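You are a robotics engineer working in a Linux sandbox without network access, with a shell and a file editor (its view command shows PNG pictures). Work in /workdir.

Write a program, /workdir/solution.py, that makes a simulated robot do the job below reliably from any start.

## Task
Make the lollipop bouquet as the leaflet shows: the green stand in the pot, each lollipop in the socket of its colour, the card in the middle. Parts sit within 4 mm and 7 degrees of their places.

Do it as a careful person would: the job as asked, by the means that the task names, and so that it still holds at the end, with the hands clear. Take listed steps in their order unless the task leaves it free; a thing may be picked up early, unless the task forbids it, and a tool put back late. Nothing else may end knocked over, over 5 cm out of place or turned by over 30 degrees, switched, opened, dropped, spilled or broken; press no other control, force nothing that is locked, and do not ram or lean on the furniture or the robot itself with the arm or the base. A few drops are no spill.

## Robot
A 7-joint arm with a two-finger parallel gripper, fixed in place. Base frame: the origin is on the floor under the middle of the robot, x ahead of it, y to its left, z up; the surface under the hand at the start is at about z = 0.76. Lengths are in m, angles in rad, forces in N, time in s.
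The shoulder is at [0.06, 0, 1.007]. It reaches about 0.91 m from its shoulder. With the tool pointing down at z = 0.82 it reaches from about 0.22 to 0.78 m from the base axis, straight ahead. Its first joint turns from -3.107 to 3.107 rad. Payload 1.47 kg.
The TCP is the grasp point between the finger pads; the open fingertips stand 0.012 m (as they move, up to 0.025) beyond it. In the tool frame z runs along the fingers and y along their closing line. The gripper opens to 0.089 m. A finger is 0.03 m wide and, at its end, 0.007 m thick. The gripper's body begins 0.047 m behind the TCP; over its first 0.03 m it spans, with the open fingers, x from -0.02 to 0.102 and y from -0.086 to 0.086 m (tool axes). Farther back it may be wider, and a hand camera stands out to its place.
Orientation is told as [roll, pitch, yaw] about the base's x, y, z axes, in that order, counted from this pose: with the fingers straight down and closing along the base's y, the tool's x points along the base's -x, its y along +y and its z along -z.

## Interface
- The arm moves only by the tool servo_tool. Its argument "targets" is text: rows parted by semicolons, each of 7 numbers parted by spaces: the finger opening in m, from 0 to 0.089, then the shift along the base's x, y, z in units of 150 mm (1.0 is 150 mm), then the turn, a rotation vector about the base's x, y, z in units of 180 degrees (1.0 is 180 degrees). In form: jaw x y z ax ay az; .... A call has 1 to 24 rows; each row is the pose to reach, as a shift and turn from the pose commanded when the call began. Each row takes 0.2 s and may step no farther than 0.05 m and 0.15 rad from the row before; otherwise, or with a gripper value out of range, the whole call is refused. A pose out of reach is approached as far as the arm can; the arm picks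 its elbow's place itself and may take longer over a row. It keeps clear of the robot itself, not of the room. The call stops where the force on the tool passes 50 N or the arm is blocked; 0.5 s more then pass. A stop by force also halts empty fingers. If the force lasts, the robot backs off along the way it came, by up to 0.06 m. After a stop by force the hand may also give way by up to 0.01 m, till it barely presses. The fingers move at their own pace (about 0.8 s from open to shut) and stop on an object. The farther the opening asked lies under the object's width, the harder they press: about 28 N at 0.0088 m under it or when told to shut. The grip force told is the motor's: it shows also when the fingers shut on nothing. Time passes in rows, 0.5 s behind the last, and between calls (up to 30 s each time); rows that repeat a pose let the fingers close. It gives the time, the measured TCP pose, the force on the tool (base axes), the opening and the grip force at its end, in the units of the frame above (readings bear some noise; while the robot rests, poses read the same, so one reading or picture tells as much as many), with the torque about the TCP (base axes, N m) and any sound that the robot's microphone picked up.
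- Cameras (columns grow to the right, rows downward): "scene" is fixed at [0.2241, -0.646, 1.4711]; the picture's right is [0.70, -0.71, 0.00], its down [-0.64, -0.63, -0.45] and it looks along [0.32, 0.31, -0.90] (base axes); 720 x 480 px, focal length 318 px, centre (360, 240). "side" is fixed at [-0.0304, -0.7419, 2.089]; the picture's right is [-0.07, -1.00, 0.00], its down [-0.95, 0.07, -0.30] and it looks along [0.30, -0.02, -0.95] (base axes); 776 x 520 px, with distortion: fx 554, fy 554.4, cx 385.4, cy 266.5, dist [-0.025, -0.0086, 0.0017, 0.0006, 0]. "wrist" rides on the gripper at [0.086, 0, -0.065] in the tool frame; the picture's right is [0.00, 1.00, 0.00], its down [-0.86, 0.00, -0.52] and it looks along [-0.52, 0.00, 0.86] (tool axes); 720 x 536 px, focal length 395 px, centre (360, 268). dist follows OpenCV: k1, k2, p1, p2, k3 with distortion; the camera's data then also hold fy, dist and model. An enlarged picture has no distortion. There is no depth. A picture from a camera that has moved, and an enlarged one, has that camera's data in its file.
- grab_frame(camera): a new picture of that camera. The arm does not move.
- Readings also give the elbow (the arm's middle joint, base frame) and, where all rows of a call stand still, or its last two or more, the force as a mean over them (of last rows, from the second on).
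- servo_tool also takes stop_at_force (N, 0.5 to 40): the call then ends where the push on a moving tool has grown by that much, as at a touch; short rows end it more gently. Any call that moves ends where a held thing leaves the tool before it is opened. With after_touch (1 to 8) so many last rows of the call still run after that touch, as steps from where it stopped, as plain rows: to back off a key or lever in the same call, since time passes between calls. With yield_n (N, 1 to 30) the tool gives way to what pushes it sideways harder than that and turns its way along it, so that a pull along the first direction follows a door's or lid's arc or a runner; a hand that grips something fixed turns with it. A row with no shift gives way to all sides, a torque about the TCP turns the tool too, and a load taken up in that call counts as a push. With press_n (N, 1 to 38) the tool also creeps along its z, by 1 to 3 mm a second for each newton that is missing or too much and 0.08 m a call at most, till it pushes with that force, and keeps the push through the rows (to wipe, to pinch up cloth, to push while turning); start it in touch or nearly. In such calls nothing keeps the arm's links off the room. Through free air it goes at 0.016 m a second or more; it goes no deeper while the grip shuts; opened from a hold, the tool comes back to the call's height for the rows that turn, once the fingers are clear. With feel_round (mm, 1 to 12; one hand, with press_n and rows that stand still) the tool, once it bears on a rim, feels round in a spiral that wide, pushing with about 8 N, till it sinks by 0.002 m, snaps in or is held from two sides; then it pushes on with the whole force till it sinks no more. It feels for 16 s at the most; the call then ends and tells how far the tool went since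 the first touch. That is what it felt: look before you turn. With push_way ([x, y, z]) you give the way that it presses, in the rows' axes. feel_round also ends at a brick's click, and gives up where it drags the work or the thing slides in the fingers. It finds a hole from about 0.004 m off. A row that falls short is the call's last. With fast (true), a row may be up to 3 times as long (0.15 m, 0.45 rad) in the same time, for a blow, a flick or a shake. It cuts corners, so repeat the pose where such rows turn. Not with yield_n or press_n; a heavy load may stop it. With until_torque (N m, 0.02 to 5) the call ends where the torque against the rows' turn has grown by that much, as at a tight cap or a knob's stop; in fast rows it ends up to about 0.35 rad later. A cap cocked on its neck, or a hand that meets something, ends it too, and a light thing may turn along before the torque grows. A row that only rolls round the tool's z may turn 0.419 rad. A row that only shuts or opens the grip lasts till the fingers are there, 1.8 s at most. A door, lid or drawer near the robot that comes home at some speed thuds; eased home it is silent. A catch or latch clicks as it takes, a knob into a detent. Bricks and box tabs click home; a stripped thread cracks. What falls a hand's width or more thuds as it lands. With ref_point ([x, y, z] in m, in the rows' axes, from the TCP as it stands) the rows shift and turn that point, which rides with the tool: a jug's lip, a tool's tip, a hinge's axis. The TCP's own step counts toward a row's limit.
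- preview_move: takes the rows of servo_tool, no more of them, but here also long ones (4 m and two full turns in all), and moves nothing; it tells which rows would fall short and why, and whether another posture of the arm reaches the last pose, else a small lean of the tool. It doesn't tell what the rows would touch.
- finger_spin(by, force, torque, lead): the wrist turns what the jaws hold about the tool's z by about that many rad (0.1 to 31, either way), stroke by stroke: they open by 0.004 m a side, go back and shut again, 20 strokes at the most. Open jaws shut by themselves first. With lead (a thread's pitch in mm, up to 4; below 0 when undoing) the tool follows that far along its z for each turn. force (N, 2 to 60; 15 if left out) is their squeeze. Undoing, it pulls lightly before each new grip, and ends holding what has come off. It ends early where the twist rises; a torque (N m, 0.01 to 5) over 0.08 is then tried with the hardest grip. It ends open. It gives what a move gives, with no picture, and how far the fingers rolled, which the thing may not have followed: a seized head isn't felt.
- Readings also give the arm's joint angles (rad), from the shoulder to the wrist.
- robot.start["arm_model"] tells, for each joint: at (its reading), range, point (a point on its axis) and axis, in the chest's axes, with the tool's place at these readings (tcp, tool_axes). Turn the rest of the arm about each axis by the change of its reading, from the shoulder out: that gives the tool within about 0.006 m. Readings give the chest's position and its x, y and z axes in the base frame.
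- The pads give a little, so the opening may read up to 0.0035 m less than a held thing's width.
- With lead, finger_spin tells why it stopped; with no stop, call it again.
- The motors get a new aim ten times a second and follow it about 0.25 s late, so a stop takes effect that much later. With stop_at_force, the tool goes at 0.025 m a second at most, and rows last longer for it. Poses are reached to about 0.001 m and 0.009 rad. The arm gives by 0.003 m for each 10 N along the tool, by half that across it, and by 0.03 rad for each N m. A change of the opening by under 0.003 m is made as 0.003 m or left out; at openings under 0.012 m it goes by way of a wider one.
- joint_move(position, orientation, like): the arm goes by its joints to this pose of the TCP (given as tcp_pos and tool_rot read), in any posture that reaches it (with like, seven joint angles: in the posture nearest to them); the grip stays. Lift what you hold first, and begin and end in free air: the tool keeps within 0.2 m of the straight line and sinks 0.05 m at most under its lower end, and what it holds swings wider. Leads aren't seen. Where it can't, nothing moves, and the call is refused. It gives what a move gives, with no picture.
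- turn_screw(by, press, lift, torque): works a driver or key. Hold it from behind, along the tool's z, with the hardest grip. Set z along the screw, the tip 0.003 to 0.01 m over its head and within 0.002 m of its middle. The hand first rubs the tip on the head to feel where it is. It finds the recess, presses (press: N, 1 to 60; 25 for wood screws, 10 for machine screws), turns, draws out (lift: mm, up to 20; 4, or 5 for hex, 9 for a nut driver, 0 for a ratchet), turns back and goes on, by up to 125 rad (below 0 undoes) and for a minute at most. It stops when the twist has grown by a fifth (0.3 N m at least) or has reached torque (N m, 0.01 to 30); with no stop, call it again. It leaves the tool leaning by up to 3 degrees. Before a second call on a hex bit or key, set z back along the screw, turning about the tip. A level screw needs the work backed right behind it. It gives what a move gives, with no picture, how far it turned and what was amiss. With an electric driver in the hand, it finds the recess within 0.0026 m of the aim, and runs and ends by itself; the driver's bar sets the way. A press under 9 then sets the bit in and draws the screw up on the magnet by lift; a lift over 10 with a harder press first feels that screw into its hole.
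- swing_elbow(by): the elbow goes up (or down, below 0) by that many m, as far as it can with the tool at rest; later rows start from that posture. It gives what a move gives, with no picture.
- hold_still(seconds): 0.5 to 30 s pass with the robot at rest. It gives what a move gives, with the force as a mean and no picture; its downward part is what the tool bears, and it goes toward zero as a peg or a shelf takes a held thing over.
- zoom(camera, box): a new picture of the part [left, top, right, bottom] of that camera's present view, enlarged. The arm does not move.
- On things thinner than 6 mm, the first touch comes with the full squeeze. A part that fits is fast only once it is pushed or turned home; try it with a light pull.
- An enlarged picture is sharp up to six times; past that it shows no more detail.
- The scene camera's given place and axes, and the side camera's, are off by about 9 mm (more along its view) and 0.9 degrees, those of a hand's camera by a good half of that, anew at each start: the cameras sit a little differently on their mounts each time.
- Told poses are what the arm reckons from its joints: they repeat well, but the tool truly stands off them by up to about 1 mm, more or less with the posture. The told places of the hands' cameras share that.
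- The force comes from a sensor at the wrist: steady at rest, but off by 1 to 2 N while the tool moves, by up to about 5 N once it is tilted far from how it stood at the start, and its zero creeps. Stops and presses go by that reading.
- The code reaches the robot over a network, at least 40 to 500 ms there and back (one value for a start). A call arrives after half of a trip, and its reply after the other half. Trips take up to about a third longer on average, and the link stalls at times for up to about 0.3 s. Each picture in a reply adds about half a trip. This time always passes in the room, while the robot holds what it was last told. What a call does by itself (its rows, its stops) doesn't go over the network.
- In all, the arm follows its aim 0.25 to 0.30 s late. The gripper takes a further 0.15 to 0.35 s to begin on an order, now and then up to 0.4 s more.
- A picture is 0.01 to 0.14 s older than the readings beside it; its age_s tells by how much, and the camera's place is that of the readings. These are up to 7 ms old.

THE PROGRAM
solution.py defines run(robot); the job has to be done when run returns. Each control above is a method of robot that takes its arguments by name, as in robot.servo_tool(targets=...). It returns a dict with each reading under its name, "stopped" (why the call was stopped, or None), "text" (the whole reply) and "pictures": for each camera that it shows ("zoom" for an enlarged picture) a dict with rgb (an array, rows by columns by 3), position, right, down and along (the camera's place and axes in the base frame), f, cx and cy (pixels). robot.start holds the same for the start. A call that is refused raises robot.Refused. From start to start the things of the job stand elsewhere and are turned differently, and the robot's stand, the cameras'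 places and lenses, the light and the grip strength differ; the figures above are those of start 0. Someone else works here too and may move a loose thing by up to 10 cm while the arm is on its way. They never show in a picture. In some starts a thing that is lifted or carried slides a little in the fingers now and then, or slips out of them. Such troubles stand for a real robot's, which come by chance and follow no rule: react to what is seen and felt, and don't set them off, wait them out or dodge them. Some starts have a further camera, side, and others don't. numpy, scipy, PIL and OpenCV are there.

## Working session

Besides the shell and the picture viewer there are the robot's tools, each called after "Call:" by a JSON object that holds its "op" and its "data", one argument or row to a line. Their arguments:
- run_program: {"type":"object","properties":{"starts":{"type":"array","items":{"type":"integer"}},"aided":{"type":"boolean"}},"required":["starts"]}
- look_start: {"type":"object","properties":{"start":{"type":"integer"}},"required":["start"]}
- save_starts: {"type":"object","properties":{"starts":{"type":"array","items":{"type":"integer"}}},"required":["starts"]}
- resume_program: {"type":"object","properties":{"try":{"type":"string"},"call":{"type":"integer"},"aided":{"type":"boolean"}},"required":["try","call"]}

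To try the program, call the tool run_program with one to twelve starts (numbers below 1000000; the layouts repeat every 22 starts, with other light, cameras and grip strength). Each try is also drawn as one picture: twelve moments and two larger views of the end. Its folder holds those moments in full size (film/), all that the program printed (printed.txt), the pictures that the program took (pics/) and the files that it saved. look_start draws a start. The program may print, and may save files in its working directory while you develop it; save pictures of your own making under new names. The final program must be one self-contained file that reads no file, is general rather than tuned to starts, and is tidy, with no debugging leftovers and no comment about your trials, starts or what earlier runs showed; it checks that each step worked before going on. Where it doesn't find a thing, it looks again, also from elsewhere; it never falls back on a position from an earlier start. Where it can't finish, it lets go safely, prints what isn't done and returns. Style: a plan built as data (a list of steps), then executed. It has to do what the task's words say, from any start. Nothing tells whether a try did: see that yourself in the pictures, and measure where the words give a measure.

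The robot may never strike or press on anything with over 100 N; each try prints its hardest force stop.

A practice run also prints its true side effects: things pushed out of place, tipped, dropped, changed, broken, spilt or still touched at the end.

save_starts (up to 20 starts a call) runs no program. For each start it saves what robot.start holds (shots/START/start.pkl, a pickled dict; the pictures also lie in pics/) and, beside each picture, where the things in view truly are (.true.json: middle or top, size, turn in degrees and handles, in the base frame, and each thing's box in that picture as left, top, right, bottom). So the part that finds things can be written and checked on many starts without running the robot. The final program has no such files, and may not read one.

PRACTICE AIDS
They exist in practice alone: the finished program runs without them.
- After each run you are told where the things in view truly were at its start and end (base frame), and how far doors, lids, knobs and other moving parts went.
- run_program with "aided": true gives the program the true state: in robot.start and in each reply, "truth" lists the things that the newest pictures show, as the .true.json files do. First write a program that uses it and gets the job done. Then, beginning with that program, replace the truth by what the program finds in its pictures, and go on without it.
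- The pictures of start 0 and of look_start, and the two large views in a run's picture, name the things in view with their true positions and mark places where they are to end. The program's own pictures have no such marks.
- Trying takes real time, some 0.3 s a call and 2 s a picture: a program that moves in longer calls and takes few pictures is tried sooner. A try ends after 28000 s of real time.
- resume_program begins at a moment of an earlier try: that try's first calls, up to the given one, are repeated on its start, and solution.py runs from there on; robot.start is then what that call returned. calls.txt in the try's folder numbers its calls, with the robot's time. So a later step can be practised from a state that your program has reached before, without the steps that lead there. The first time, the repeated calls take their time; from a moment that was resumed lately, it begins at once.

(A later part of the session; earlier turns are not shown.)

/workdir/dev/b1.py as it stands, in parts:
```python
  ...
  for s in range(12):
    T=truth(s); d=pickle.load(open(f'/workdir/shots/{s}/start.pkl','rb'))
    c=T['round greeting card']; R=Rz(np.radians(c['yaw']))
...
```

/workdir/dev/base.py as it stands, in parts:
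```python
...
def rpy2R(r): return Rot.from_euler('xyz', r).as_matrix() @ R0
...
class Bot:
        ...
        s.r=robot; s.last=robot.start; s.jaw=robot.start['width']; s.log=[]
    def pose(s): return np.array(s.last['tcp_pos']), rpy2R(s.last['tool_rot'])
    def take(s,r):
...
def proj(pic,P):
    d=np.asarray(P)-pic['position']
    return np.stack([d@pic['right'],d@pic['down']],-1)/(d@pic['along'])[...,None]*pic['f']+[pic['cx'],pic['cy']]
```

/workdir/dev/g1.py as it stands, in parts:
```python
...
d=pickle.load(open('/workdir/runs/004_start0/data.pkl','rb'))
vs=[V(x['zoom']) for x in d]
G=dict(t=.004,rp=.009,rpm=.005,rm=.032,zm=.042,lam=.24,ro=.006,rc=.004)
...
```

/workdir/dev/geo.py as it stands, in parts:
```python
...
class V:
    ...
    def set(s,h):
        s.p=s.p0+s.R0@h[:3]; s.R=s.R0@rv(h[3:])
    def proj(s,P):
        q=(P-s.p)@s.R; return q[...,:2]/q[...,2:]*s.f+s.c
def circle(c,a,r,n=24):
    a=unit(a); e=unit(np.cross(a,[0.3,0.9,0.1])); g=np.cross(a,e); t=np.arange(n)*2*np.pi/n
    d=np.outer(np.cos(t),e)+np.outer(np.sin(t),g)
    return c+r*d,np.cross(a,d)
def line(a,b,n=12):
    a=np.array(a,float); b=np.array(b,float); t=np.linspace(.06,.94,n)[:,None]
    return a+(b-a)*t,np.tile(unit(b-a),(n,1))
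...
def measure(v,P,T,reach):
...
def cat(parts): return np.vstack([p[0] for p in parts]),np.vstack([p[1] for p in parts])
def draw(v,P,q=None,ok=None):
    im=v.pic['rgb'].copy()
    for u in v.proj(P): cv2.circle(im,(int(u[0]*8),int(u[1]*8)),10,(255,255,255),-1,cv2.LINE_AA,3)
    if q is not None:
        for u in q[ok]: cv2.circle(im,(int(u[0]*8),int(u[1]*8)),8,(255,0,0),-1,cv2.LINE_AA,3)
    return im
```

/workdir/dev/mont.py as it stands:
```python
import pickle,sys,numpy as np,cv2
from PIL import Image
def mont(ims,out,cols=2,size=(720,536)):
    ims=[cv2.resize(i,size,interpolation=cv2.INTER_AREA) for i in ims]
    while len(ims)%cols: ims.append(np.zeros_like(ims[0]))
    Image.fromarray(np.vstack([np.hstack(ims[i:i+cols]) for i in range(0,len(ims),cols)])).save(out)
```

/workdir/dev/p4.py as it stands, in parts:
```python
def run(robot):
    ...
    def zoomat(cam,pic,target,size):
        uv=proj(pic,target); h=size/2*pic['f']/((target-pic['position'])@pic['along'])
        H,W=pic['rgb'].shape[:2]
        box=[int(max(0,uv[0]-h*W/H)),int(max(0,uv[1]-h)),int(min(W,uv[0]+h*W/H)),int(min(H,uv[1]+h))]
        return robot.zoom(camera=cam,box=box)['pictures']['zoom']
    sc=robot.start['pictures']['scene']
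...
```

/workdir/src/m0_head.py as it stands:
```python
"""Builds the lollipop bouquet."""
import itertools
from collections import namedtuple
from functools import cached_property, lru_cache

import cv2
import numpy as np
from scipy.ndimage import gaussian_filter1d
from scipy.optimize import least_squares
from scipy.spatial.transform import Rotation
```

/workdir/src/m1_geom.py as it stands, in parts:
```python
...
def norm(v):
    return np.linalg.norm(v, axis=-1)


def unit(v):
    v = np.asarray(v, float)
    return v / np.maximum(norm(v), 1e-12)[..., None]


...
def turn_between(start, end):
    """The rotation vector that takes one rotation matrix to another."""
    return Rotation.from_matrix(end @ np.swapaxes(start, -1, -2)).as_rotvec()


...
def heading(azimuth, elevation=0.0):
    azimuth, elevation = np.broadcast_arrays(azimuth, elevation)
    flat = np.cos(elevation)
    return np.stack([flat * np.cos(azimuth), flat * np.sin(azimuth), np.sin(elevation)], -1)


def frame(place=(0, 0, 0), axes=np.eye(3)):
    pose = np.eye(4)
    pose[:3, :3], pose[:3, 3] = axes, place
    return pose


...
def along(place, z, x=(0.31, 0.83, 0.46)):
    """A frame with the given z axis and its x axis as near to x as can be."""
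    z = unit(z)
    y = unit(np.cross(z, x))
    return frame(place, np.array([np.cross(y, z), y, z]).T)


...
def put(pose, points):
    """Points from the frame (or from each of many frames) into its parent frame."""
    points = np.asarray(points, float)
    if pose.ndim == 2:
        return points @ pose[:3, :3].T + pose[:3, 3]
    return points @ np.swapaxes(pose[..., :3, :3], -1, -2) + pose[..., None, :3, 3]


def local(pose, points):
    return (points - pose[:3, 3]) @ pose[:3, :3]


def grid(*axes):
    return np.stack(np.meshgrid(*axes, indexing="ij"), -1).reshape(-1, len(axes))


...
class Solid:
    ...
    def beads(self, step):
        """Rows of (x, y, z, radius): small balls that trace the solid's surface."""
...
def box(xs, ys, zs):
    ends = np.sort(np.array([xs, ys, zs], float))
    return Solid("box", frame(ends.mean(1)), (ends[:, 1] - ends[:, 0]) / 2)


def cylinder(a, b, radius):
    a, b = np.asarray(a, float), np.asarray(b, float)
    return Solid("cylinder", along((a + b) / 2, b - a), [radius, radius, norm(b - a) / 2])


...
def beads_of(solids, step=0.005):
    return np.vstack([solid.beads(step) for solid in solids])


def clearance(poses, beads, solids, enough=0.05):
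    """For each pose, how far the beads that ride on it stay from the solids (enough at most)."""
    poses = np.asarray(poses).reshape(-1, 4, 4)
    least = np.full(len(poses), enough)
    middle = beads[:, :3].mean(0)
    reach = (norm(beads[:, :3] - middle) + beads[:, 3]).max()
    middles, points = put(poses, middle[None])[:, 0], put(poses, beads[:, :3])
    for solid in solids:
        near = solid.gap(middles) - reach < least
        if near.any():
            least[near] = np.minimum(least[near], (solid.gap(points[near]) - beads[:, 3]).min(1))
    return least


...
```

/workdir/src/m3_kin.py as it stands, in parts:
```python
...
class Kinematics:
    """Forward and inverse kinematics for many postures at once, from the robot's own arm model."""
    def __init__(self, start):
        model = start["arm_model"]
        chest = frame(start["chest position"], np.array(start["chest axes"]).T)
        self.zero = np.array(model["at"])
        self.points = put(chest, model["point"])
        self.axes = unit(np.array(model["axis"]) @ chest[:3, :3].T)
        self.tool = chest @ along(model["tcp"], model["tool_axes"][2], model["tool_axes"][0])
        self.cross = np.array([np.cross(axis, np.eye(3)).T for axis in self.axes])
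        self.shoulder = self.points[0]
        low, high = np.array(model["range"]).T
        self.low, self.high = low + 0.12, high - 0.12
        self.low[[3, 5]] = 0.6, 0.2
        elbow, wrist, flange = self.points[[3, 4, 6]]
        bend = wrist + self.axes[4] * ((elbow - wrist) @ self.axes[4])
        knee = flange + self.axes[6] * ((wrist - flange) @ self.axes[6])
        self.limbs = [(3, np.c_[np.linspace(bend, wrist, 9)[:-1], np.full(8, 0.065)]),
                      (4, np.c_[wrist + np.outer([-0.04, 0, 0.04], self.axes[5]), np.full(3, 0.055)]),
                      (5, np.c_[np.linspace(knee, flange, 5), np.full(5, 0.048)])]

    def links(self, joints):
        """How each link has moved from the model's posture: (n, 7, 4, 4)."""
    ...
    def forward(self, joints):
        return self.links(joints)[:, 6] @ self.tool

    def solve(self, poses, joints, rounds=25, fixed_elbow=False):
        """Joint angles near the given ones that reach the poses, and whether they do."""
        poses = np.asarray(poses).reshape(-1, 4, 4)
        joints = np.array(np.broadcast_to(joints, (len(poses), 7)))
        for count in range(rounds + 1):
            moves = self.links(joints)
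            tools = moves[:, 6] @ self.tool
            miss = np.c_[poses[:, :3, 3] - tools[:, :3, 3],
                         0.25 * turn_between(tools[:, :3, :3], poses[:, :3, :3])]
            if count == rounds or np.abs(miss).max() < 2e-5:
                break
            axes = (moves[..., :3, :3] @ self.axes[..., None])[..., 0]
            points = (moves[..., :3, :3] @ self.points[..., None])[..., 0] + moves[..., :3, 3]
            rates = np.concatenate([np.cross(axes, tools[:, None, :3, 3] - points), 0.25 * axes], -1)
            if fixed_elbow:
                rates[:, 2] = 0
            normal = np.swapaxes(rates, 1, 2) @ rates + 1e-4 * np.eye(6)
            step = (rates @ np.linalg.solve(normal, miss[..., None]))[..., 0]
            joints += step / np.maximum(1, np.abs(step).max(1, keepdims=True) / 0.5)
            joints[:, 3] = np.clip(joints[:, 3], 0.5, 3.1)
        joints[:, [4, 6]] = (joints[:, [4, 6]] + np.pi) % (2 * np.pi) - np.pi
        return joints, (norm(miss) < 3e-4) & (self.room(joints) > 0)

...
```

```bash
cd /workdir; python3 - <<'EOF'
s=open('src/m3_kin.py').read()
a=s.index("    def solve("); b=s.index("    def clearance(")
s=s[:a]+'''    def rates(self, moves):
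        """The tool's shift and (scaled) turn for each joint: (n, 7, 6)."""
        tools = (moves[:, 6] @ self.tool)[:, None, :3, 3]
        axes = (moves[..., :3, :3] @ self.axes[..., None])[..., 0]
        points = (moves[..., :3, :3] @ self.points[..., None])[..., 0] + moves[..., :3, 3]
        return np.concatenate([np.cross(axes, tools - points), 0.25 * axes], -1)

    def solve(self, poses, joints, swivel=None):
        """Joint angles from the given ones on that reach the poses, and their merit (below zero: none).

        With a swivel, the spare freedom is used to bring the third joint near it and the fifth near zero."""
        poses = np.asarray(poses).reshape(-1, 4, 4)
        joints = np.array(np.broadcast_to(joints, (len(poses), 7)))
        settle = 0 if swivel is None else 18
        for count in range(settle + 13):
            moves = self.links(joints)
            tools, rates = moves[:, 6] @ self.tool, self.rates(moves)
            miss = np.c_[poses[:, :3, 3] - tools[:, :3, 3],
                         0.25 * turn_between(tools[:, :3, :3], poses[:, :3, :3])]
            normal = np.swapaxes(rates, 1, 2) @ rates + 2e-5 * np.eye(6)
            if count == settle + 12 or (count >= settle and np.abs(miss).max() < 2e-5):
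                break
            wish = np.zeros_like(joints)
            if count < settle:
                wish[:, 2], wish[:, 4] = 0.9 * (swivel - joints[:, 2]), -0.5 * joints[:, 4]
            rest = miss - (wish[:, None] @ rates)[:, 0]
            step = wish + (rates @ np.linalg.solve(normal, rest[..., None]))[..., 0]
            joints += step / np.maximum(1, np.abs(step).max(1, keepdims=True) / 0.5)
            joints[:, 3] = np.clip(joints[:, 3], 0.5, 3.1)
        if swivel is not None:
            joints[:, 6] = (joints[:, 6] + np.pi) % (2 * np.pi) - np.pi
        room = np.minimum(joints - self.low, self.high - joints).min(-1)
        ease = 12 * (np.sqrt(np.linalg.eigvalsh(normal)[:, 0]) - 0.012)
        return joints, np.where(norm(miss) < 3e-4, np.minimum(room, ease), -1.0)

    def postures(self, poses):
        """An elbow-up posture for each pose, and its merit (below zero where there is none)."""
        poses = np.asarray(poses).reshape(-1, 4, 4)
        best, merit = np.zeros((len(poses), 7)), np.full(len(poses), -1.0)
        wrists = put(poses, [[0, 0, -0.25]])[:, 0] - self.shoulder
        for swivel in (0.0, 0.8, -0.8):
            todo = np.flatnonzero((merit < 0.2) & (norm(wrists) < 0.73))
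            if not len(todo):
                break
            seeds = np.tile([0, 0.3, swivel, 1.5, 0, 1.2, 0], (len(todo), 1))
            seeds[:, 0] = np.arctan2(wrists[todo, 1], wrists[todo, 0]) - 0.7 * swivel
            seeds[:, 6] = -turn_between(self.forward(seeds)[:, :3, :3], poses[todo, :3, :3])[:, 2]
            joints, value = self.solve(poses[todo], seeds, swivel)
            value *= 0.7 if swivel else 1
            better = value > merit[todo]
            best[todo[better]], merit[todo[better]] = joints[better], value[better]
        return best, merit

'''+s[b:]
s=s.replace("        self.low[[3, 5]] = 0.6, 0.2\n","        self.low[[3, 5]], self.high[[3, 5]] = (0.6, -1.2), (2.8, 2.6)\n")
open('src/m3_kin.py','w').write(s)
EOF
cat dev/base.py src/m0_head.py src/m1_geom.py src/m3_kin.py dev/p4.py > solution.py
python3 - <<'EOF'
exec(open('solution.py').read())
np.set_printoptions(precision=3,suppress=True,linewidth=160)
d=pickle.load(open('shots/0/start.pkl','rb')); K=Kinematics(d)
out=heading(-1.0)
for T in [along([.37,-.55,1.12],out*.9-Z*.3,x) for x in (Z,np.cross(Z,out))]+[along([.42,-.62,1.0],heading(-.78,-.5),Z)]:
    print(K.postures(T))
rng=np.random.default_rng(0)
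Ts=np.array([along([rng.uniform(.2,.6),rng.uniform(-.6,-.3),.8],heading(rng.uniform(-3.14,3.14),-rng.uniform(.6,1.57)),rng.normal(size=3)) for _ in range(500)])
t=time.time(); q,m=K.postures(Ts); print(time.time()-t,(m>0).mean()); print(np.c_[q,m][:14])
EOF
```

```text
(array([[-1.185,  0.056,  0.033,  2.235, -0.358, -0.419,  0.28 ]]), array([0.17]))
(array([[-1.185,  0.056,  0.033,  2.235, -0.359, -0.419, -1.29 ]]), array([0.17]))
(array([[-1.797,  0.606,  0.781,  1.907, -0.333, -0.216, -0.193]]), array([0.563]))
0.07056498527526855 0.778
[[ 0.     0.     0.     0.     0.     0.     0.    -1.   ]
 [-0.754  0.811 -0.022  1.316 -0.051  1.183  0.797  0.716]
 [ 0.     0.     0.     0.     0.     0.     0.    -1.   ]
 [-1.327  0.322  0.073  2.14   0.353  0.931  0.156  0.66 ]
 [-1.464  0.975  0.752  1.385 -0.09   1.255 -2.651  0.198]
 [-1.029  0.447 -0.008  1.943 -0.025  0.812 -0.318  0.857]
 [-0.941  0.645  0.014  1.661  0.027  0.733 -1.802  0.982]
 [-0.584  0.582 -0.05   1.757 -0.111  0.742  0.568  1.028]
 [-0.482  0.298 -0.113  2.384 -1.631  0.763  2.689  0.245]
 [-1.357  1.385  0.726  0.5   -0.07   1.791  0.159 -0.7  ]
 [-0.698  0.343  0.006  2.134  0.02   0.622 -0.078  0.666]
 [-1.109  0.264  0.199  2.329  0.881  0.399  1.082  0.471]
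 [-0.477  0.481 -0.093  1.903 -0.28   0.854 -2.329  0.606]
 [ 0.     0.     0.     0.     0.     0.     0.    -1.   ]]
```

Call:
{"op": "run_program", "data": {
  "starts": [0],
  "aided": true
}}

```text
start 0: the program ran to its end; ended at 47 s after 39 calls; force stops 0; side effects: none; picture: runs/007_start0/film.png
truly, at the start (base frame, m): pink flower pot middle [0.416, -0.587, 0.802], turned -45.0 degrees; green stand middle [0.166, -0.605, 0.801], turned -89.0 degrees; red lollipop middle [0.333, -0.521, 0.778], turned -78.0 degrees; yellow lollipop middle [0.713, -0.273, 0.769], turned 78.0 degrees; blue lollipop middle [0.289, -0.457, 0.775], turned 57.0 degrees; orange lollipop middle [0.535, -0.2, 0.769], turned -118.0 degrees; purple lollipop middle [0.422, -0.38, 0.778], turned 168.0 degrees; round greeting card middle [0.273, -0.741, 0.867], turned -135.0 degrees; lollipop holder middle [0.534, -0.392, 0.784], turned -135.0 degrees; grey work board middle [0.4, -0.527, 0.764], turned -135.0 degrees
truly, at the end (base frame, m): pink flower pot middle [0.416, -0.587, 0.802], turned -45.0 degrees; green stand middle [0.166, -0.605, 0.801], turned -89.0 degrees; red lollipop middle [0.333, -0.521, 0.778], turned -78.0 degrees; yellow lollipop middle [0.713, -0.273, 0.769], turned 78.0 degrees; blue lollipop middle [0.289, -0.457, 0.775], turned 57.0 degrees; orange lollipop middle [0.535, -0.2, 0.769], turned -118.0 degrees; purple lollipop middle [0.422, -0.38, 0.778], turned 168.0 degrees; round greeting card middle [0.273, -0.741, 0.867], turned -135.0 degrees; leaflet middle [0.552, -0.757, 0.893], turned -135.0 degrees; grey work board middle [0.4, -0.527, 0.764], turned -135.0 degrees; card holder middle [0.272, -0.739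, 0.784], turned -135.0 degrees; lollipop holder middle [0.534, -0.392, 0.784], turned -135.0 degrees; gift with a red bow middle [0.79, -0.497, 0.859], turned -134.0 degrees; rubber stamp middle [0.661, -0.916, 0.797], turned -143.0 degrees; maroon gift middle [0.792, -0.496, 0.792], turned -135.0 degrees
[0.17027238] [-1.185  0.056  0.033  2.235 -0.358 -0.419  0.28 ] [-0.953, 0.059, -0.216, 2.231, -0.412, -0.424, 0.34] 3.4 2.22 None
[0.17029514] [-1.185  0.056  0.033  2.235 -0.359 -0.419 -1.29 ] [-1.124, 0.054, -0.03, 2.236, -0.365, -0.419, -1.281] 3.3 1.63 None
[0.5631484] [-1.797  0.606  0.781  1.907 -0.333 -0.216 -0.193] [-1.808, 0.609, 0.819, 1.915, -0.204, -0.215, -0.318] 2.7 1.09 None
```

```bash
cd /workdir; python3 -c "
import sys; sys.path.insert(0,'dev')
from mont import *
d=pickle.load(open('runs/007_start0/data.pkl','rb'))
mont([x['zoom']['rgb'] for x in d if x['tag']=='side'],'pics/a.png',3,(660,440))
mont([np.clip(255*(x['zoom']['rgb']/255.)**.6,0,255).astype('uint8') for x in d if x['tag'] in('fing','fingz')],'pics/b.png',4,(480,357))
"
```

```text
(no output)
```

View /workdir/pics/a.png

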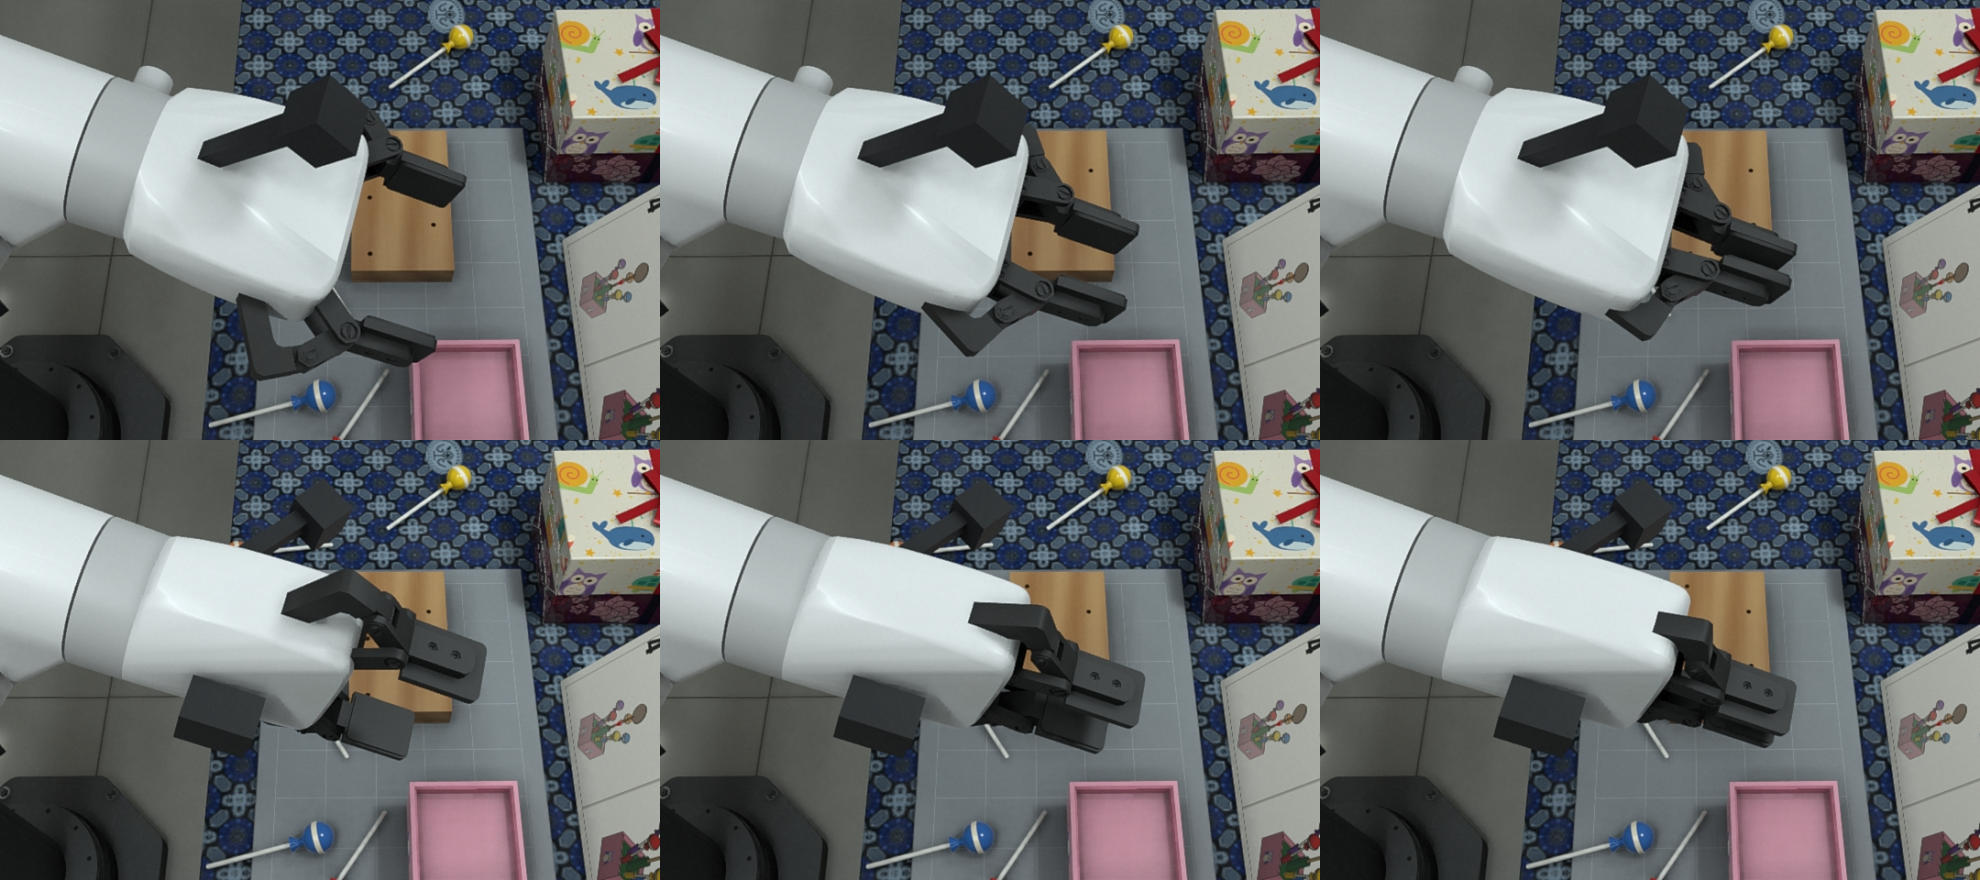

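View /workdir/pics/b.png

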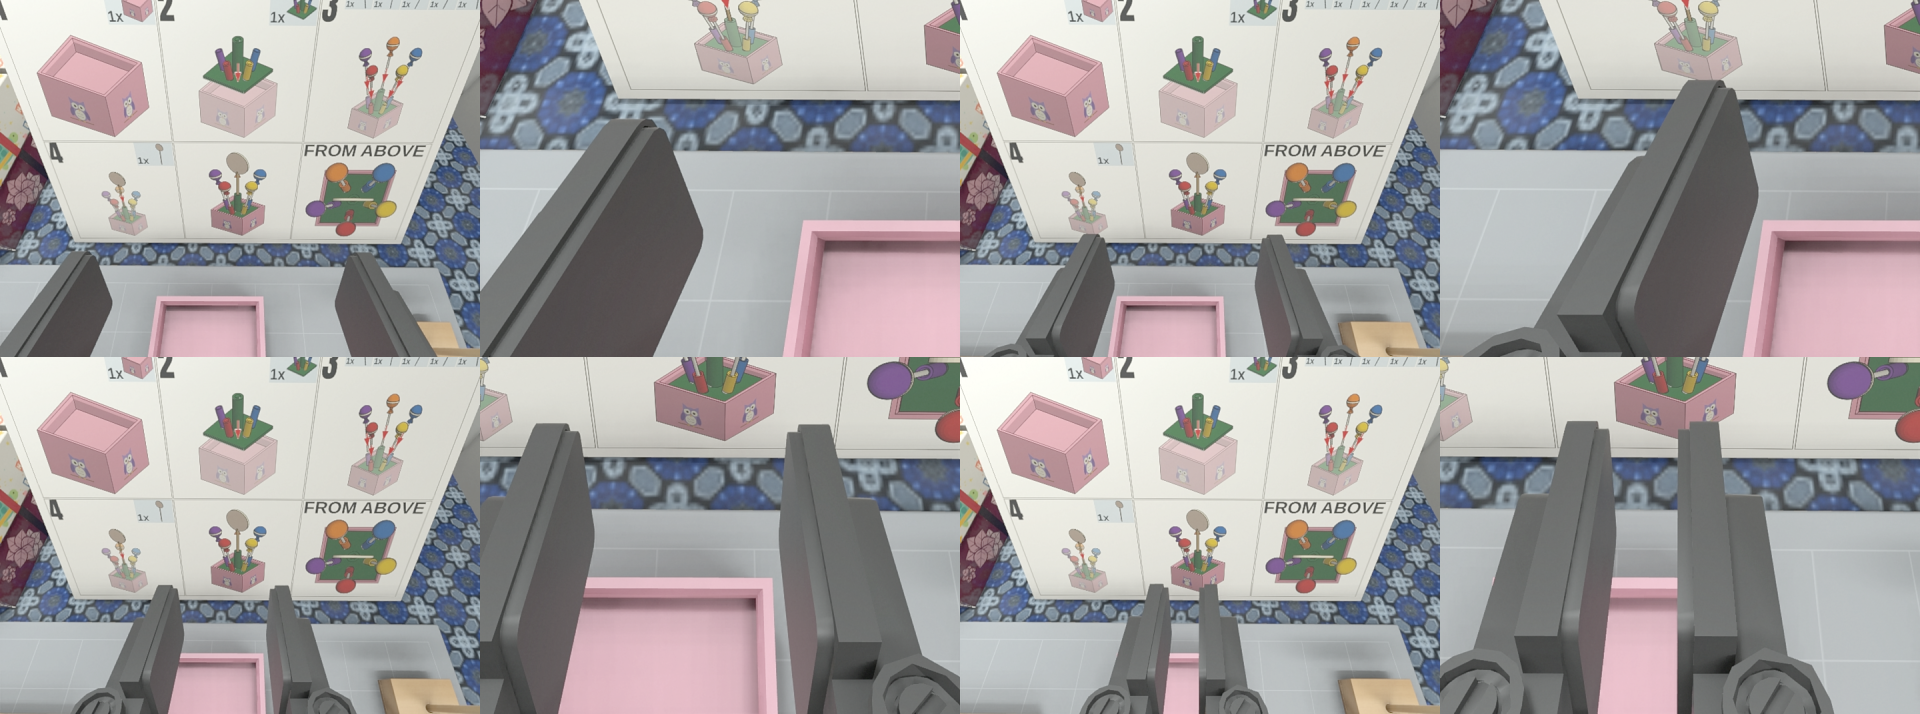

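```bash
cd /workdir; cat > src/m2_parts.py <<'EOF'


# ---------------------------------------------------------------- the hand

CAMERA_AT = np.array([0.086, 0.0, -0.065])
CAMERA_LOOKS = unit([-0.516, 0.0, 0.856])
WIDE_OPEN = 0.0885


def fingertip(opening):
    """How far the fingertips stand beyond the TCP; the fingers swing on 55 mm links."""
    return np.sqrt(0.055 ** 2 - (opening / 2 - 0.009) ** 2) - 0.030


def finger_solids(opening):
    y, z = opening / 2, fingertip(opening)
    solids = []
    for side in (1, -1):
        solids += [box((-0.0158, 0.0158), (side * y, side * (y + 0.007)), (z - 0.040, z)),
                   box((-0.009, 0.009), (side * y, side * (y + 0.0135)), (z - 0.040, z - 0.006)),
                   box((-0.016, 0.016), (side * y, side * (y + 0.019)), (z - 0.055, z - 0.038)),
                   box((-0.012, 0.012), (side * y, side * (y + 0.029)), (z - 0.060, z - 0.047)),
                   box((-0.010, 0.010), (side * y, side * (y + 0.043)), (-0.097, z - 0.054))]
    return solids


@lru_cache(None)
def hand_beads(opening):
    """Beads on the fingers and beads on the rest of the hand, in the tool frame."""
    body = [box((-0.021, 0.021), (-0.050, 0.050), (-0.075, -0.047)),
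            box((-0.038, 0.038), (-0.050, 0.050), (-0.150, -0.075)),
            box((-0.053, -0.030), (-0.022, 0.022), (-0.112, -0.066)),
            box((0.066, 0.112), (-0.016, 0.016), (-0.095, -0.047)),
            cylinder((0.03, 0, -0.125), (0.09, 0, -0.08), 0.010),
            cylinder((0, -0.055, -0.165), (0, 0.055, -0.165), 0.012)]
    fingers = finger_solids(opening)
    blades = beads_of(fingers[0:2] + fingers[5:7], 0.0055)
    return blades, beads_of(fingers[2:5] + fingers[7:] + body, 0.013)
EOF
cat > dev/lib.py <<'EOF'
import glob,pickle,time,sys,os,json
sys.path.insert(0,'/workdir/dev')
from mont import mont
for _f in sorted(glob.glob('/workdir/src/m*.py')): exec(compile(open(_f).read(),_f,'exec'))
np.set_printoptions(precision=4,suppress=True,linewidth=170)
EOF
cat > dev/h1.py <<'EOF'
from geo import V,measure,cat,line,draw
from lib import *
d=pickle.load(open('/workdir/runs/007_start0/data.pkl','rb'))
def wire(im,v,s,T,col):
    if s.kind!='box': 
        for u in v.proj(put(T,s.beads(.004)[:,:3])): cv2.circle(im,tuple(int(a) for a in u),1,col,-1)
        return
    c=grid([-1,1],[-1,1],[-1,1]); uv=v.proj(put(T@s.pose,c*s.half))
    for i in range(8):
        for j in range(i):
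            if np.abs(c[i]-c[j]).sum()==2: cv2.line(im,tuple((uv[i]*4).astype(int)),tuple((uv[j]*4).astype(int)),col,1,cv2.LINE_AA,2)
S=[x for x in d if x['tag']=='side']
# hand-picked fingertip outer corners for a scene-camera shift
H=np.array([float(a) for a in sys.argv[1:7]])*1e-3
ims=[]
body = [box((-0.021, 0.021), (-0.050, 0.050), (-0.075, -0.047)),
            box((-0.038, 0.038), (-0.050, 0.050), (-0.150, -0.075)),
            box((-0.053, -0.030), (-0.022, 0.022), (-0.112, -0.066)),
            box((0.066, 0.112), (-0.016, 0.016), (-0.095, -0.047)),
            cylinder((0.03, 0, -0.125), (0.09, 0, -0.08), 0.010),
            cylinder((0, -0.055, -0.165), (0, 0.055, -0.165), 0.012)]
for x in [S[0],S[1],S[3],S[4]]:
    v=V(x['zoom']); v.set(H); im=np.clip(255*(x['zoom']['rgb']/255.)**.6,0,255).astype('uint8'); T=frame(x['p'],x['R'])
    for s in finger_solids(x['w']): wire(im,v,s,T,(255,0,0))
    for s in body: wire(im,v,s,T,(0,160,0))
    ims.append(im)
mont(ims,'/workdir/pics/a.png',2,(960,640))
EOF
cd dev; python3 h1.py 0 0 0 0 0 0
```

```text
(no output)
```

View /workdir/pics/a.png

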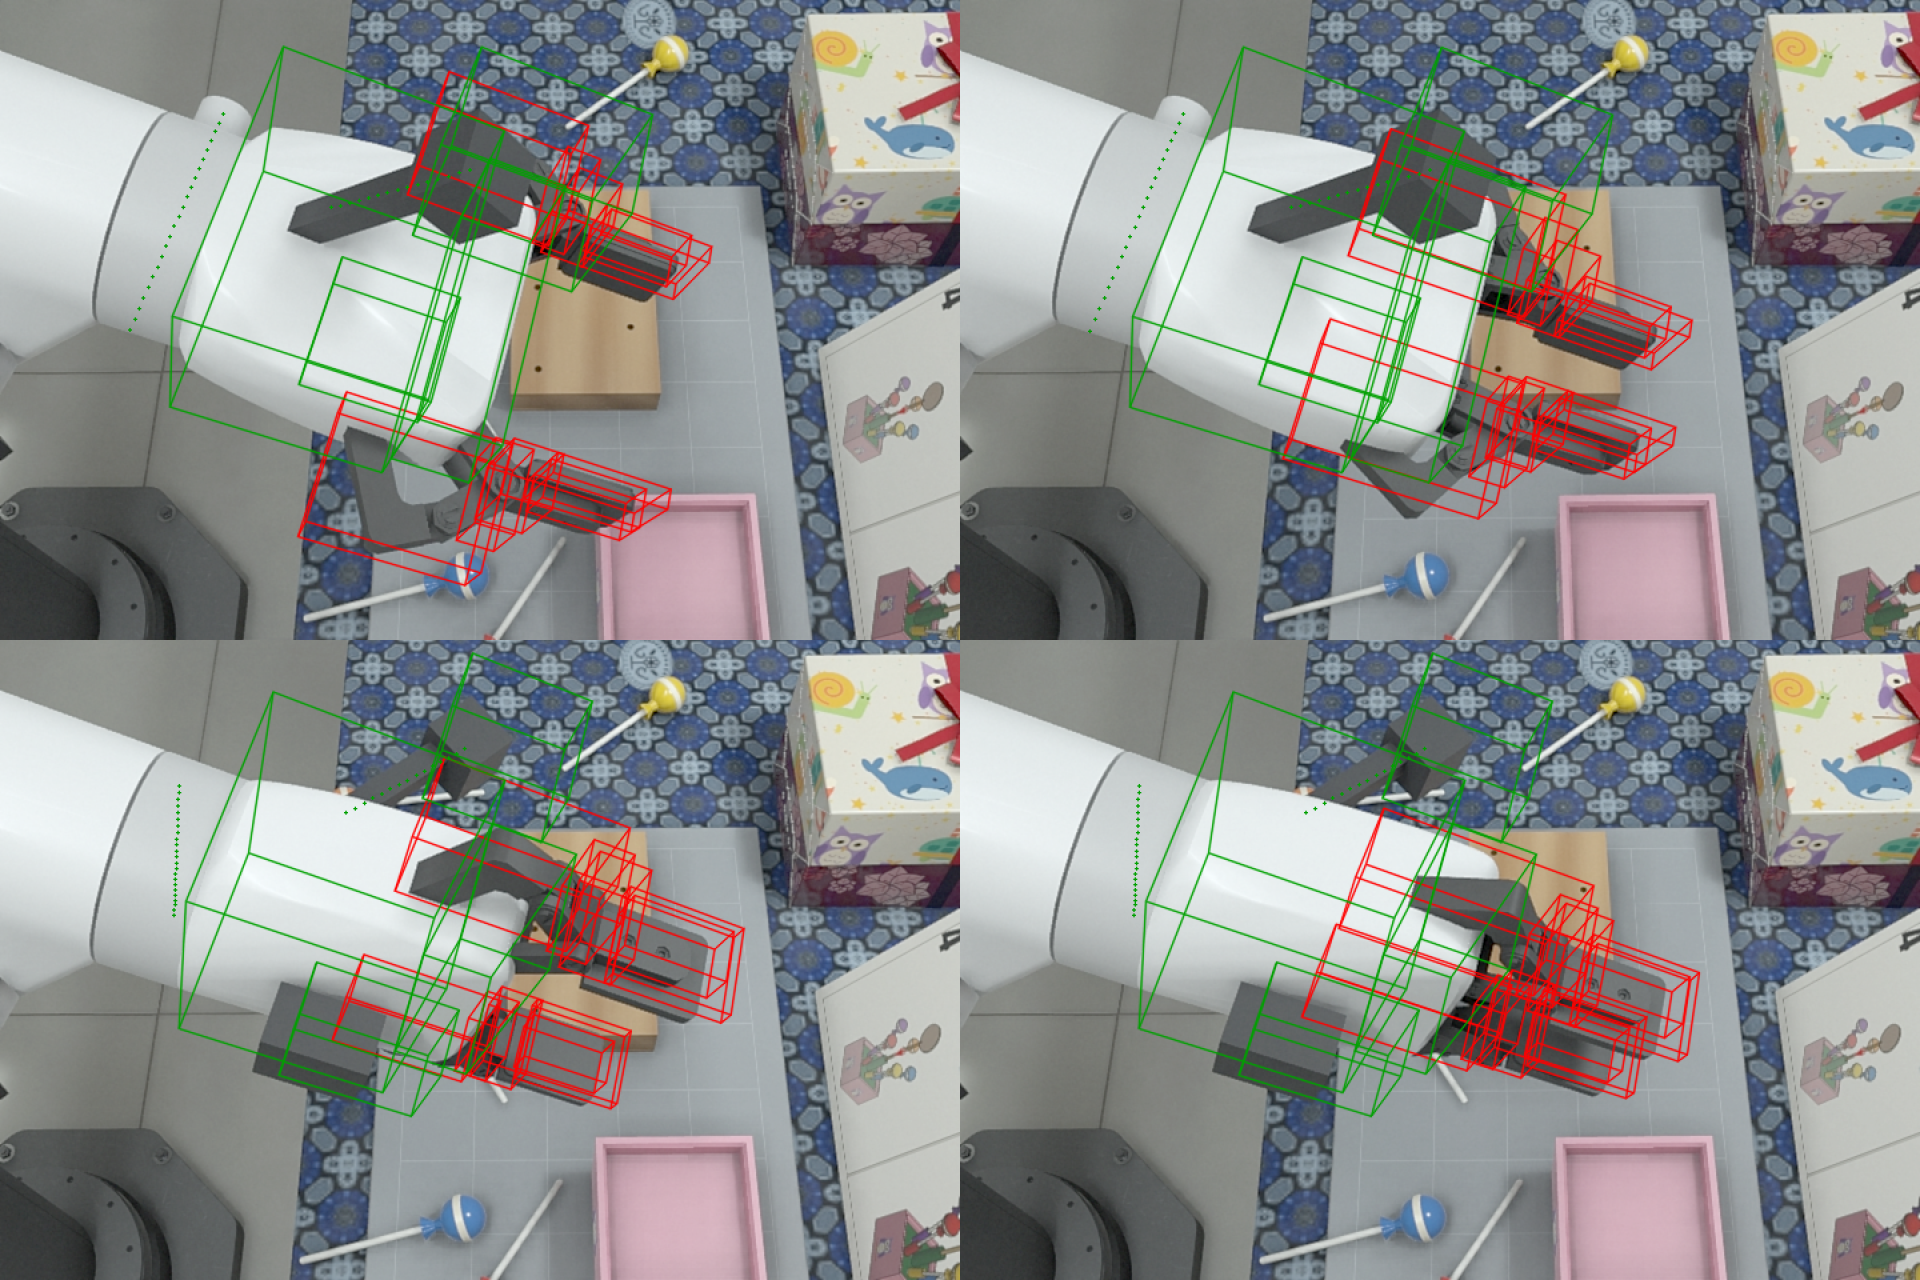

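```bash
cd /workdir; python3 - <<'EOF'
s=open('src/m2_parts.py').read()
s=s.replace("""box((-0.012, 0.012), (side * y, side * (y + 0.029)), (z - 0.060, z - 0.047)),
                   box((-0.010, 0.010), (side * y, side * (y + 0.043)), (-0.097, z - 0.054))]""",
"""box((-0.012, 0.012), (side * y, side * (y + 0.035)), (z - 0.066, z - 0.050)),
                   box((-0.010, 0.010), (side * y, side * (0.061 + 0.64 * y)), (-0.090, z - 0.060))]""")
open('src/m2_parts.py','w').write(s)
EOF
cd dev; python3 h1.py 11.5 -2.5 0 0 0 0; python3 -c "
from PIL import Image
m=Image.open('/workdir/pics/a.png'); Image.fromarray(__import__('numpy').hstack([m.crop(b) for b in [(1200,60,1760,560),(1180,660,1740,1160)]])).save('/workdir/pics/a.png')"
cat > h2.py <<'EOF'
from geo import V,measure,cat,line,draw
from lib import *
d=pickle.load(open('/workdir/runs/007_start0/data.pkl','rb'))
S=[x for x in d if x['tag'] in('fing','fingz')]
vs=[V(x['zoom']) for x in S]
for x,v in zip(S,vs):
    T=frame(x['p'],x['R']); print(x['w'],local(T,v.p0),(T[:3,:3].T@v.R0)[:,2])
    v.p0=np.array([.086,0,-.065]); v.R0=np.array([Y,np.cross(CAMERA_LOOKS,Y),CAMERA_LOOKS]).T
H0=np.array([5.88,-2.52,9.55,7.8,4.35,-2.89])*1e-3
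G=dict(hx=.015,dt=.001,hx2=.016,t=.007,dy=0.,top=-.0015)
keys=list(G)
def pts(x,i):
    g=dict(zip(keys,x[6:])); w=S[i]['w']; vs[i].set(x[:6]); y=w/2+g['dy']; z=fingertip(w); parts=[]
    for s in (1,-1):
        parts+=[line([-g['hx'],s*y,z-.028],[-g['hx'],s*y,z-.006]),line([-.01,s*y,z-g['dt']],[.01,s*y,z-g['dt']]),
          line([g['hx2'],s*(w/2+g['t']),z-(.03 if w>.08 and s<0 else .011)],[g['hx2'],s*(w/2+g['t']),z-.005],8),
          line([.016+g['top'],s*(w/2+.003),z+g['top']],[.016+g['top'],s*(w/2+.006),z+g['top']],5)]
    return cat(parts)
x=np.r_[H0,list(G.values())]
for reach in (8,5,3,2,2):
    M=[measure(v,*pts(x,i),reach) for i,v in enumerate(vs)]
    def f(x):
        r=[]
        for i,v in enumerate(vs):
            P=pts(x,i)[0]; q,n,ok=M[i]; r.append(((v.proj(P)-q)*n).sum(1)[ok])
        return np.concatenate(r+[(x[:3]-H0[:3])/.002,(x[3:6]-H0[3:])/.0005,[(x[6]-.015)/.0001,(x[7]-.001)/.0003]])
    o=least_squares(f,x,loss='soft_l1',f_scale=.4,x_scale=1e-3,max_nfev=15); x=o.x
print((x[:6]*1000).round(2),{k:round(float(v)*1000,2) for k,v in zip(keys,x[6:])},np.median(np.abs(o.fun)))
mont([draw(v,pts(x,i)[0],M[i][0],M[i][2]) for i,v in enumerate(vs)][1::2],'/workdir/pics/b.png',2,(600,446))
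EOF
python3 h2.py
```

```text
0.0887 [ 0.0869 -0.0014 -0.0635] [-0.517   0.0009  0.856 ]
0.0887 [ 0.0869 -0.0014 -0.0635] [-0.517   0.0008  0.856 ]
0.06 [ 0.0869 -0.0015 -0.0635] [-0.517   0.0008  0.856 ]
0.06 [ 0.0869 -0.0015 -0.0635] [-0.517   0.0009  0.856 ]
0.036 [ 0.0869 -0.0016 -0.0636] [-0.517   0.0008  0.856 ]
0.036 [ 0.0869 -0.0015 -0.0635] [-0.517   0.0009  0.856 ]
0.012 [ 0.0869 -0.0015 -0.0635] [-0.517   0.0008  0.856 ]
0.012 [ 0.0869 -0.0015 -0.0635] [-0.517   0.0008  0.856 ]
[ 5.82 -2.8  10.8   7.86  4.2  -4.15] {'hx': 15.01, 'dt': 0.8, 'hx2': 15.58, 't': 6.89, 'dy': -0.03, 'top': -1.19} 0.1856914256408861
```

View /workdir/pics/a.png

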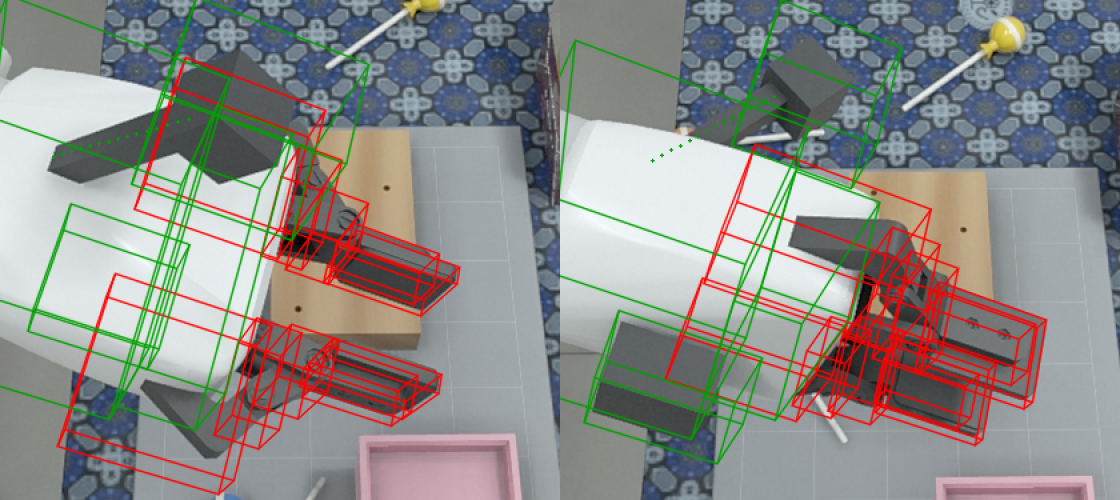

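View /workdir/pics/b.png

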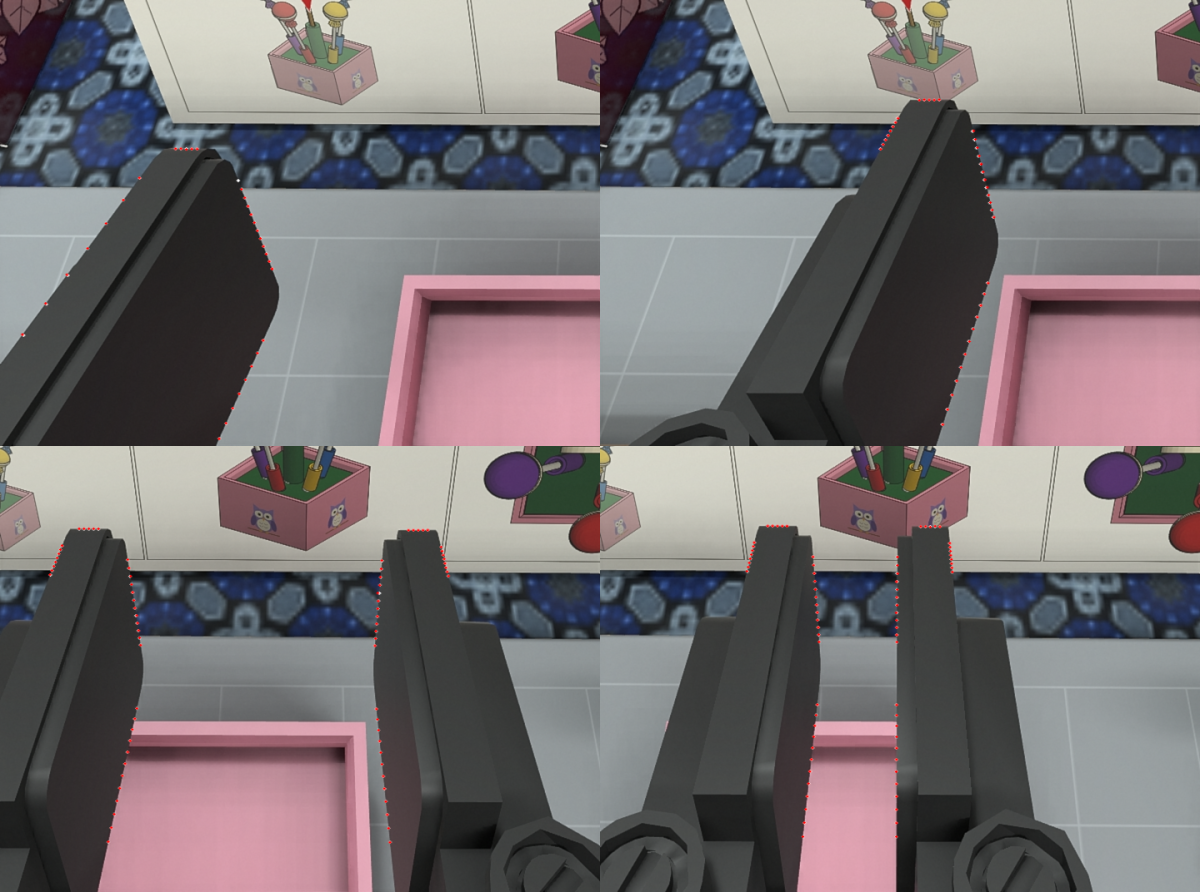

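```bash
cd /workdir/dev; cat > h3.py <<'EOF'
from lib import *
from base import rpy2R
A=[];B=[]
for run in ('004','005','007'):
  for x in pickle.load(open(f'/workdir/runs/{run}_start0/data.pkl','rb')):
    pic=x.get('pic') or (x['zoom'] if x['tag']=='fing' else None)
    if pic is None: continue
    T=frame(x['p'],x['R']); Rc=np.array([pic['right'],pic['down'],pic['along']]).T
    e=pic['position']-put(T,CAMERA_AT)
    print(x['tag'],(e*1000).round(1),(e@x['R']*1000).round(1),(1000*turn_between(np.array([Y,np.cross(CAMERA_LOOKS,Y),CAMERA_LOOKS]).T,x['R'].T@Rc)).round(1))
for s in range(12):
    d=pickle.load(open(f'/workdir/shots/{s}/start.pkl','rb')); pic=d['pictures']['wrist']
    T=frame(d['tcp_pos'],rpy2R(d['tool_rot'])); Rc=np.array([pic['right'],pic['down'],pic['along']]).T
    print(s,(1000*(local(T,pic['position'])-CAMERA_AT)).round(1),(1000*turn_between(np.array([Y,np.cross(CAMERA_LOOKS,Y),CAMERA_LOOKS]).T,T[:3,:3].T@Rc)).round(1))
EOF
python3 h3.py
```

```text
stand [ 1.9  0.3 -0.1] [-1.   1.7 -0.1] [ 1.9 -2.2  0.6]
stand [ 1.7  0.2 -0.4] [-1.5  0.8  0.3] [ 1.9 -1.9  1.2]
stand [ 1.5 -0.7 -0.4] [-1.2 -1.1  0.4] [2.2 0.3 1.3]
stand [ 1.6 -0.5  0.1] [-0.1 -1.6 -0.1] [-0.9 -0.5  0.3]
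stand [ 1.3 -0.2 -0.1] [-1.2 -0.2 -0.5] [0.7 0.5 0.6]
stand [ 1.  -0.2  0. ] [-0.9  0.5  0.1] [ 2.2 -0.8  0.4]
grip [ 1.7 -0.1 -0.4] [-1.7 -0.1  0.4] [ 2.6 -1.6  0.5]
grip [ 1.6 -0.2 -0.4] [-1.  -1.3  0.4] [1.3 0.4 1. ]
grip [ 2.1 -0.5 -0.3] [ 1.9 -1.1  0.3] [-0.9 -0.2  0.9]
lolli [1.4 0.1 0.4] [-1.1  0.1 -1. ] [ 1.5 -0.4  1.7]
lolli [2.1 0.2 0. ] [-0.8  1.9 -0. ] [ 0.7 -0.7  0.6]
lolli [ 1.8 -0.   0.1] [-1.7  0.3  0.3] [ 2.1  0.2 -0.4]
lolli [ 1.9 -0.3  0.8] [-0.6 -1.8 -0.8] [-0.2  1.4  0.9]
pot [ 0.7 -0.5  0.1] [-0.4 -0.7 -0.3] [1.3 0.6 1.4]
pot [ 1.8 -0.1 -0.3] [-1.2  1.2  0.5] [ 2.1 -1.6 -1.8]
pot [ 1.4 -0.3 -0.1] [-1.4 -0.3  0.4] [ 1.7 -0.8  1.4]
pot [2.3 0.2 0.4] [-2.2 -0.8 -0.2] [ 0.8  1.6 -0.6]
pot [ 1.5  0.1 -0.2] [-0.8  1.2  0.3] [ 1.6 -0.3 -0.6]
card [ 1.4 -0.1  0.2] [-1.1  0.9  0.2] [ 2.4 -1.3 -1.2]
card [1.8 0.3 0.8] [-1.7  1.1 -0.4] [ 3.  -2.9 -0.5]
card [ 1.7  0.1 -0.6] [-0.4  1.7  0.7] [ 1.3 -2.7  0.9]
leaf [ 1.9 -0.  -0.5] [-1.1  1.3  0.9] [ 2.3 -1.5 -0.5]
fing [ 2.3 -0.2  0.1] [ 0.9 -1.4  1.5] [-0.3 -0.8 -1.1]
fing [ 2.3 -0.1  0.1] [ 0.9 -1.5  1.5] [-0.3 -0.8 -1.1]
fing [ 2.3 -0.   0.1] [ 0.9 -1.6  1.4] [-0.3 -0.8 -1.1]
fing [ 2.3 -0.1  0.1] [ 0.9 -1.5  1.5] [-0.3 -0.8 -1.1]
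0 [-1.6 -0.1  0.2] [ 1.2 -0.1  0.3]
1 [-1.3  0.2  0.2] [ 0.2  0.1 -1.7]
2 [-1.4 -1.2  0.3] [ 0.8 -2.2  1.2]
3 [0.3 1.7 0.1] [-0.1 -0.3  1.3]
4 [ 1.5 -1.3  0.3] [ 0.1 -2.1 -0.1]
5 [1.8 0.4 0. ] [ 0.4 -0.6 -0.1]
6 [1.6 0.1 0.5] [ 1.9 -0.4  0.1]
7 [-0.5 -1.4  0.3] [ 1.  -1.6  0.3]
8 [ 0.6 -1.5  0.1] [ 0.3 -1.4  0.3]
9 [0.3 1.7 0.6] [-0.6 -0.6 -0.2]
10 [-0.5  1.8  0.4] [-1.8 -1.8 -0.3]
11 [0.5 1.9 0.1] [-0.4  0.4 -1.7]
```

```bash
cd /workdir/dev; sed -e "s|vs=\[V(x\['zoom'\]) for x in d\]|vs=[V(x['zoom']) for x in d]\nfor x,v in zip(d,vs):\n    v.p0=x['p']+x['R']@CAM_P; v.R0=x['R']@np.array([[0,1,0],np.cross(CAM_A,[0,1,0]),CAM_A]).T|" g1.py > g1b.py; python3 g1b.py | tail -7
```

```text
2 [ 6.02 -3.11 -5.09  7.7   3.66 -4.1 ] [ 0.1662 -0.6045  0.7709] -89.0 {'t': np.float64(6.21), 'rp': np.float64(9.47), 'rpm': np.float64(5.06), 'rm': np.float64(34.52), 'zm': np.float64(37.45), 'lam': np.float64(278.62), 'ro': np.float64(6.54), 'rc': np.float64(4.31)} 0.15215990582559086
[[ 0.1  -0.11  0.32 -0.08  0.19 -0.82]
 [ 0.39  0.13 -0.15 -0.53 -0.99  0.43]
 [-0.43 -0.06 -0.23  0.32 -1.15  0.37]
 [ 0.07  0.17 -0.13  0.18  0.98  0.19]
 [ 0.16  0.04 -0.11  1.18  0.7  -0.51]
 [-0.59 -0.17  0.89 -0.72 -0.    0.06]]
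```

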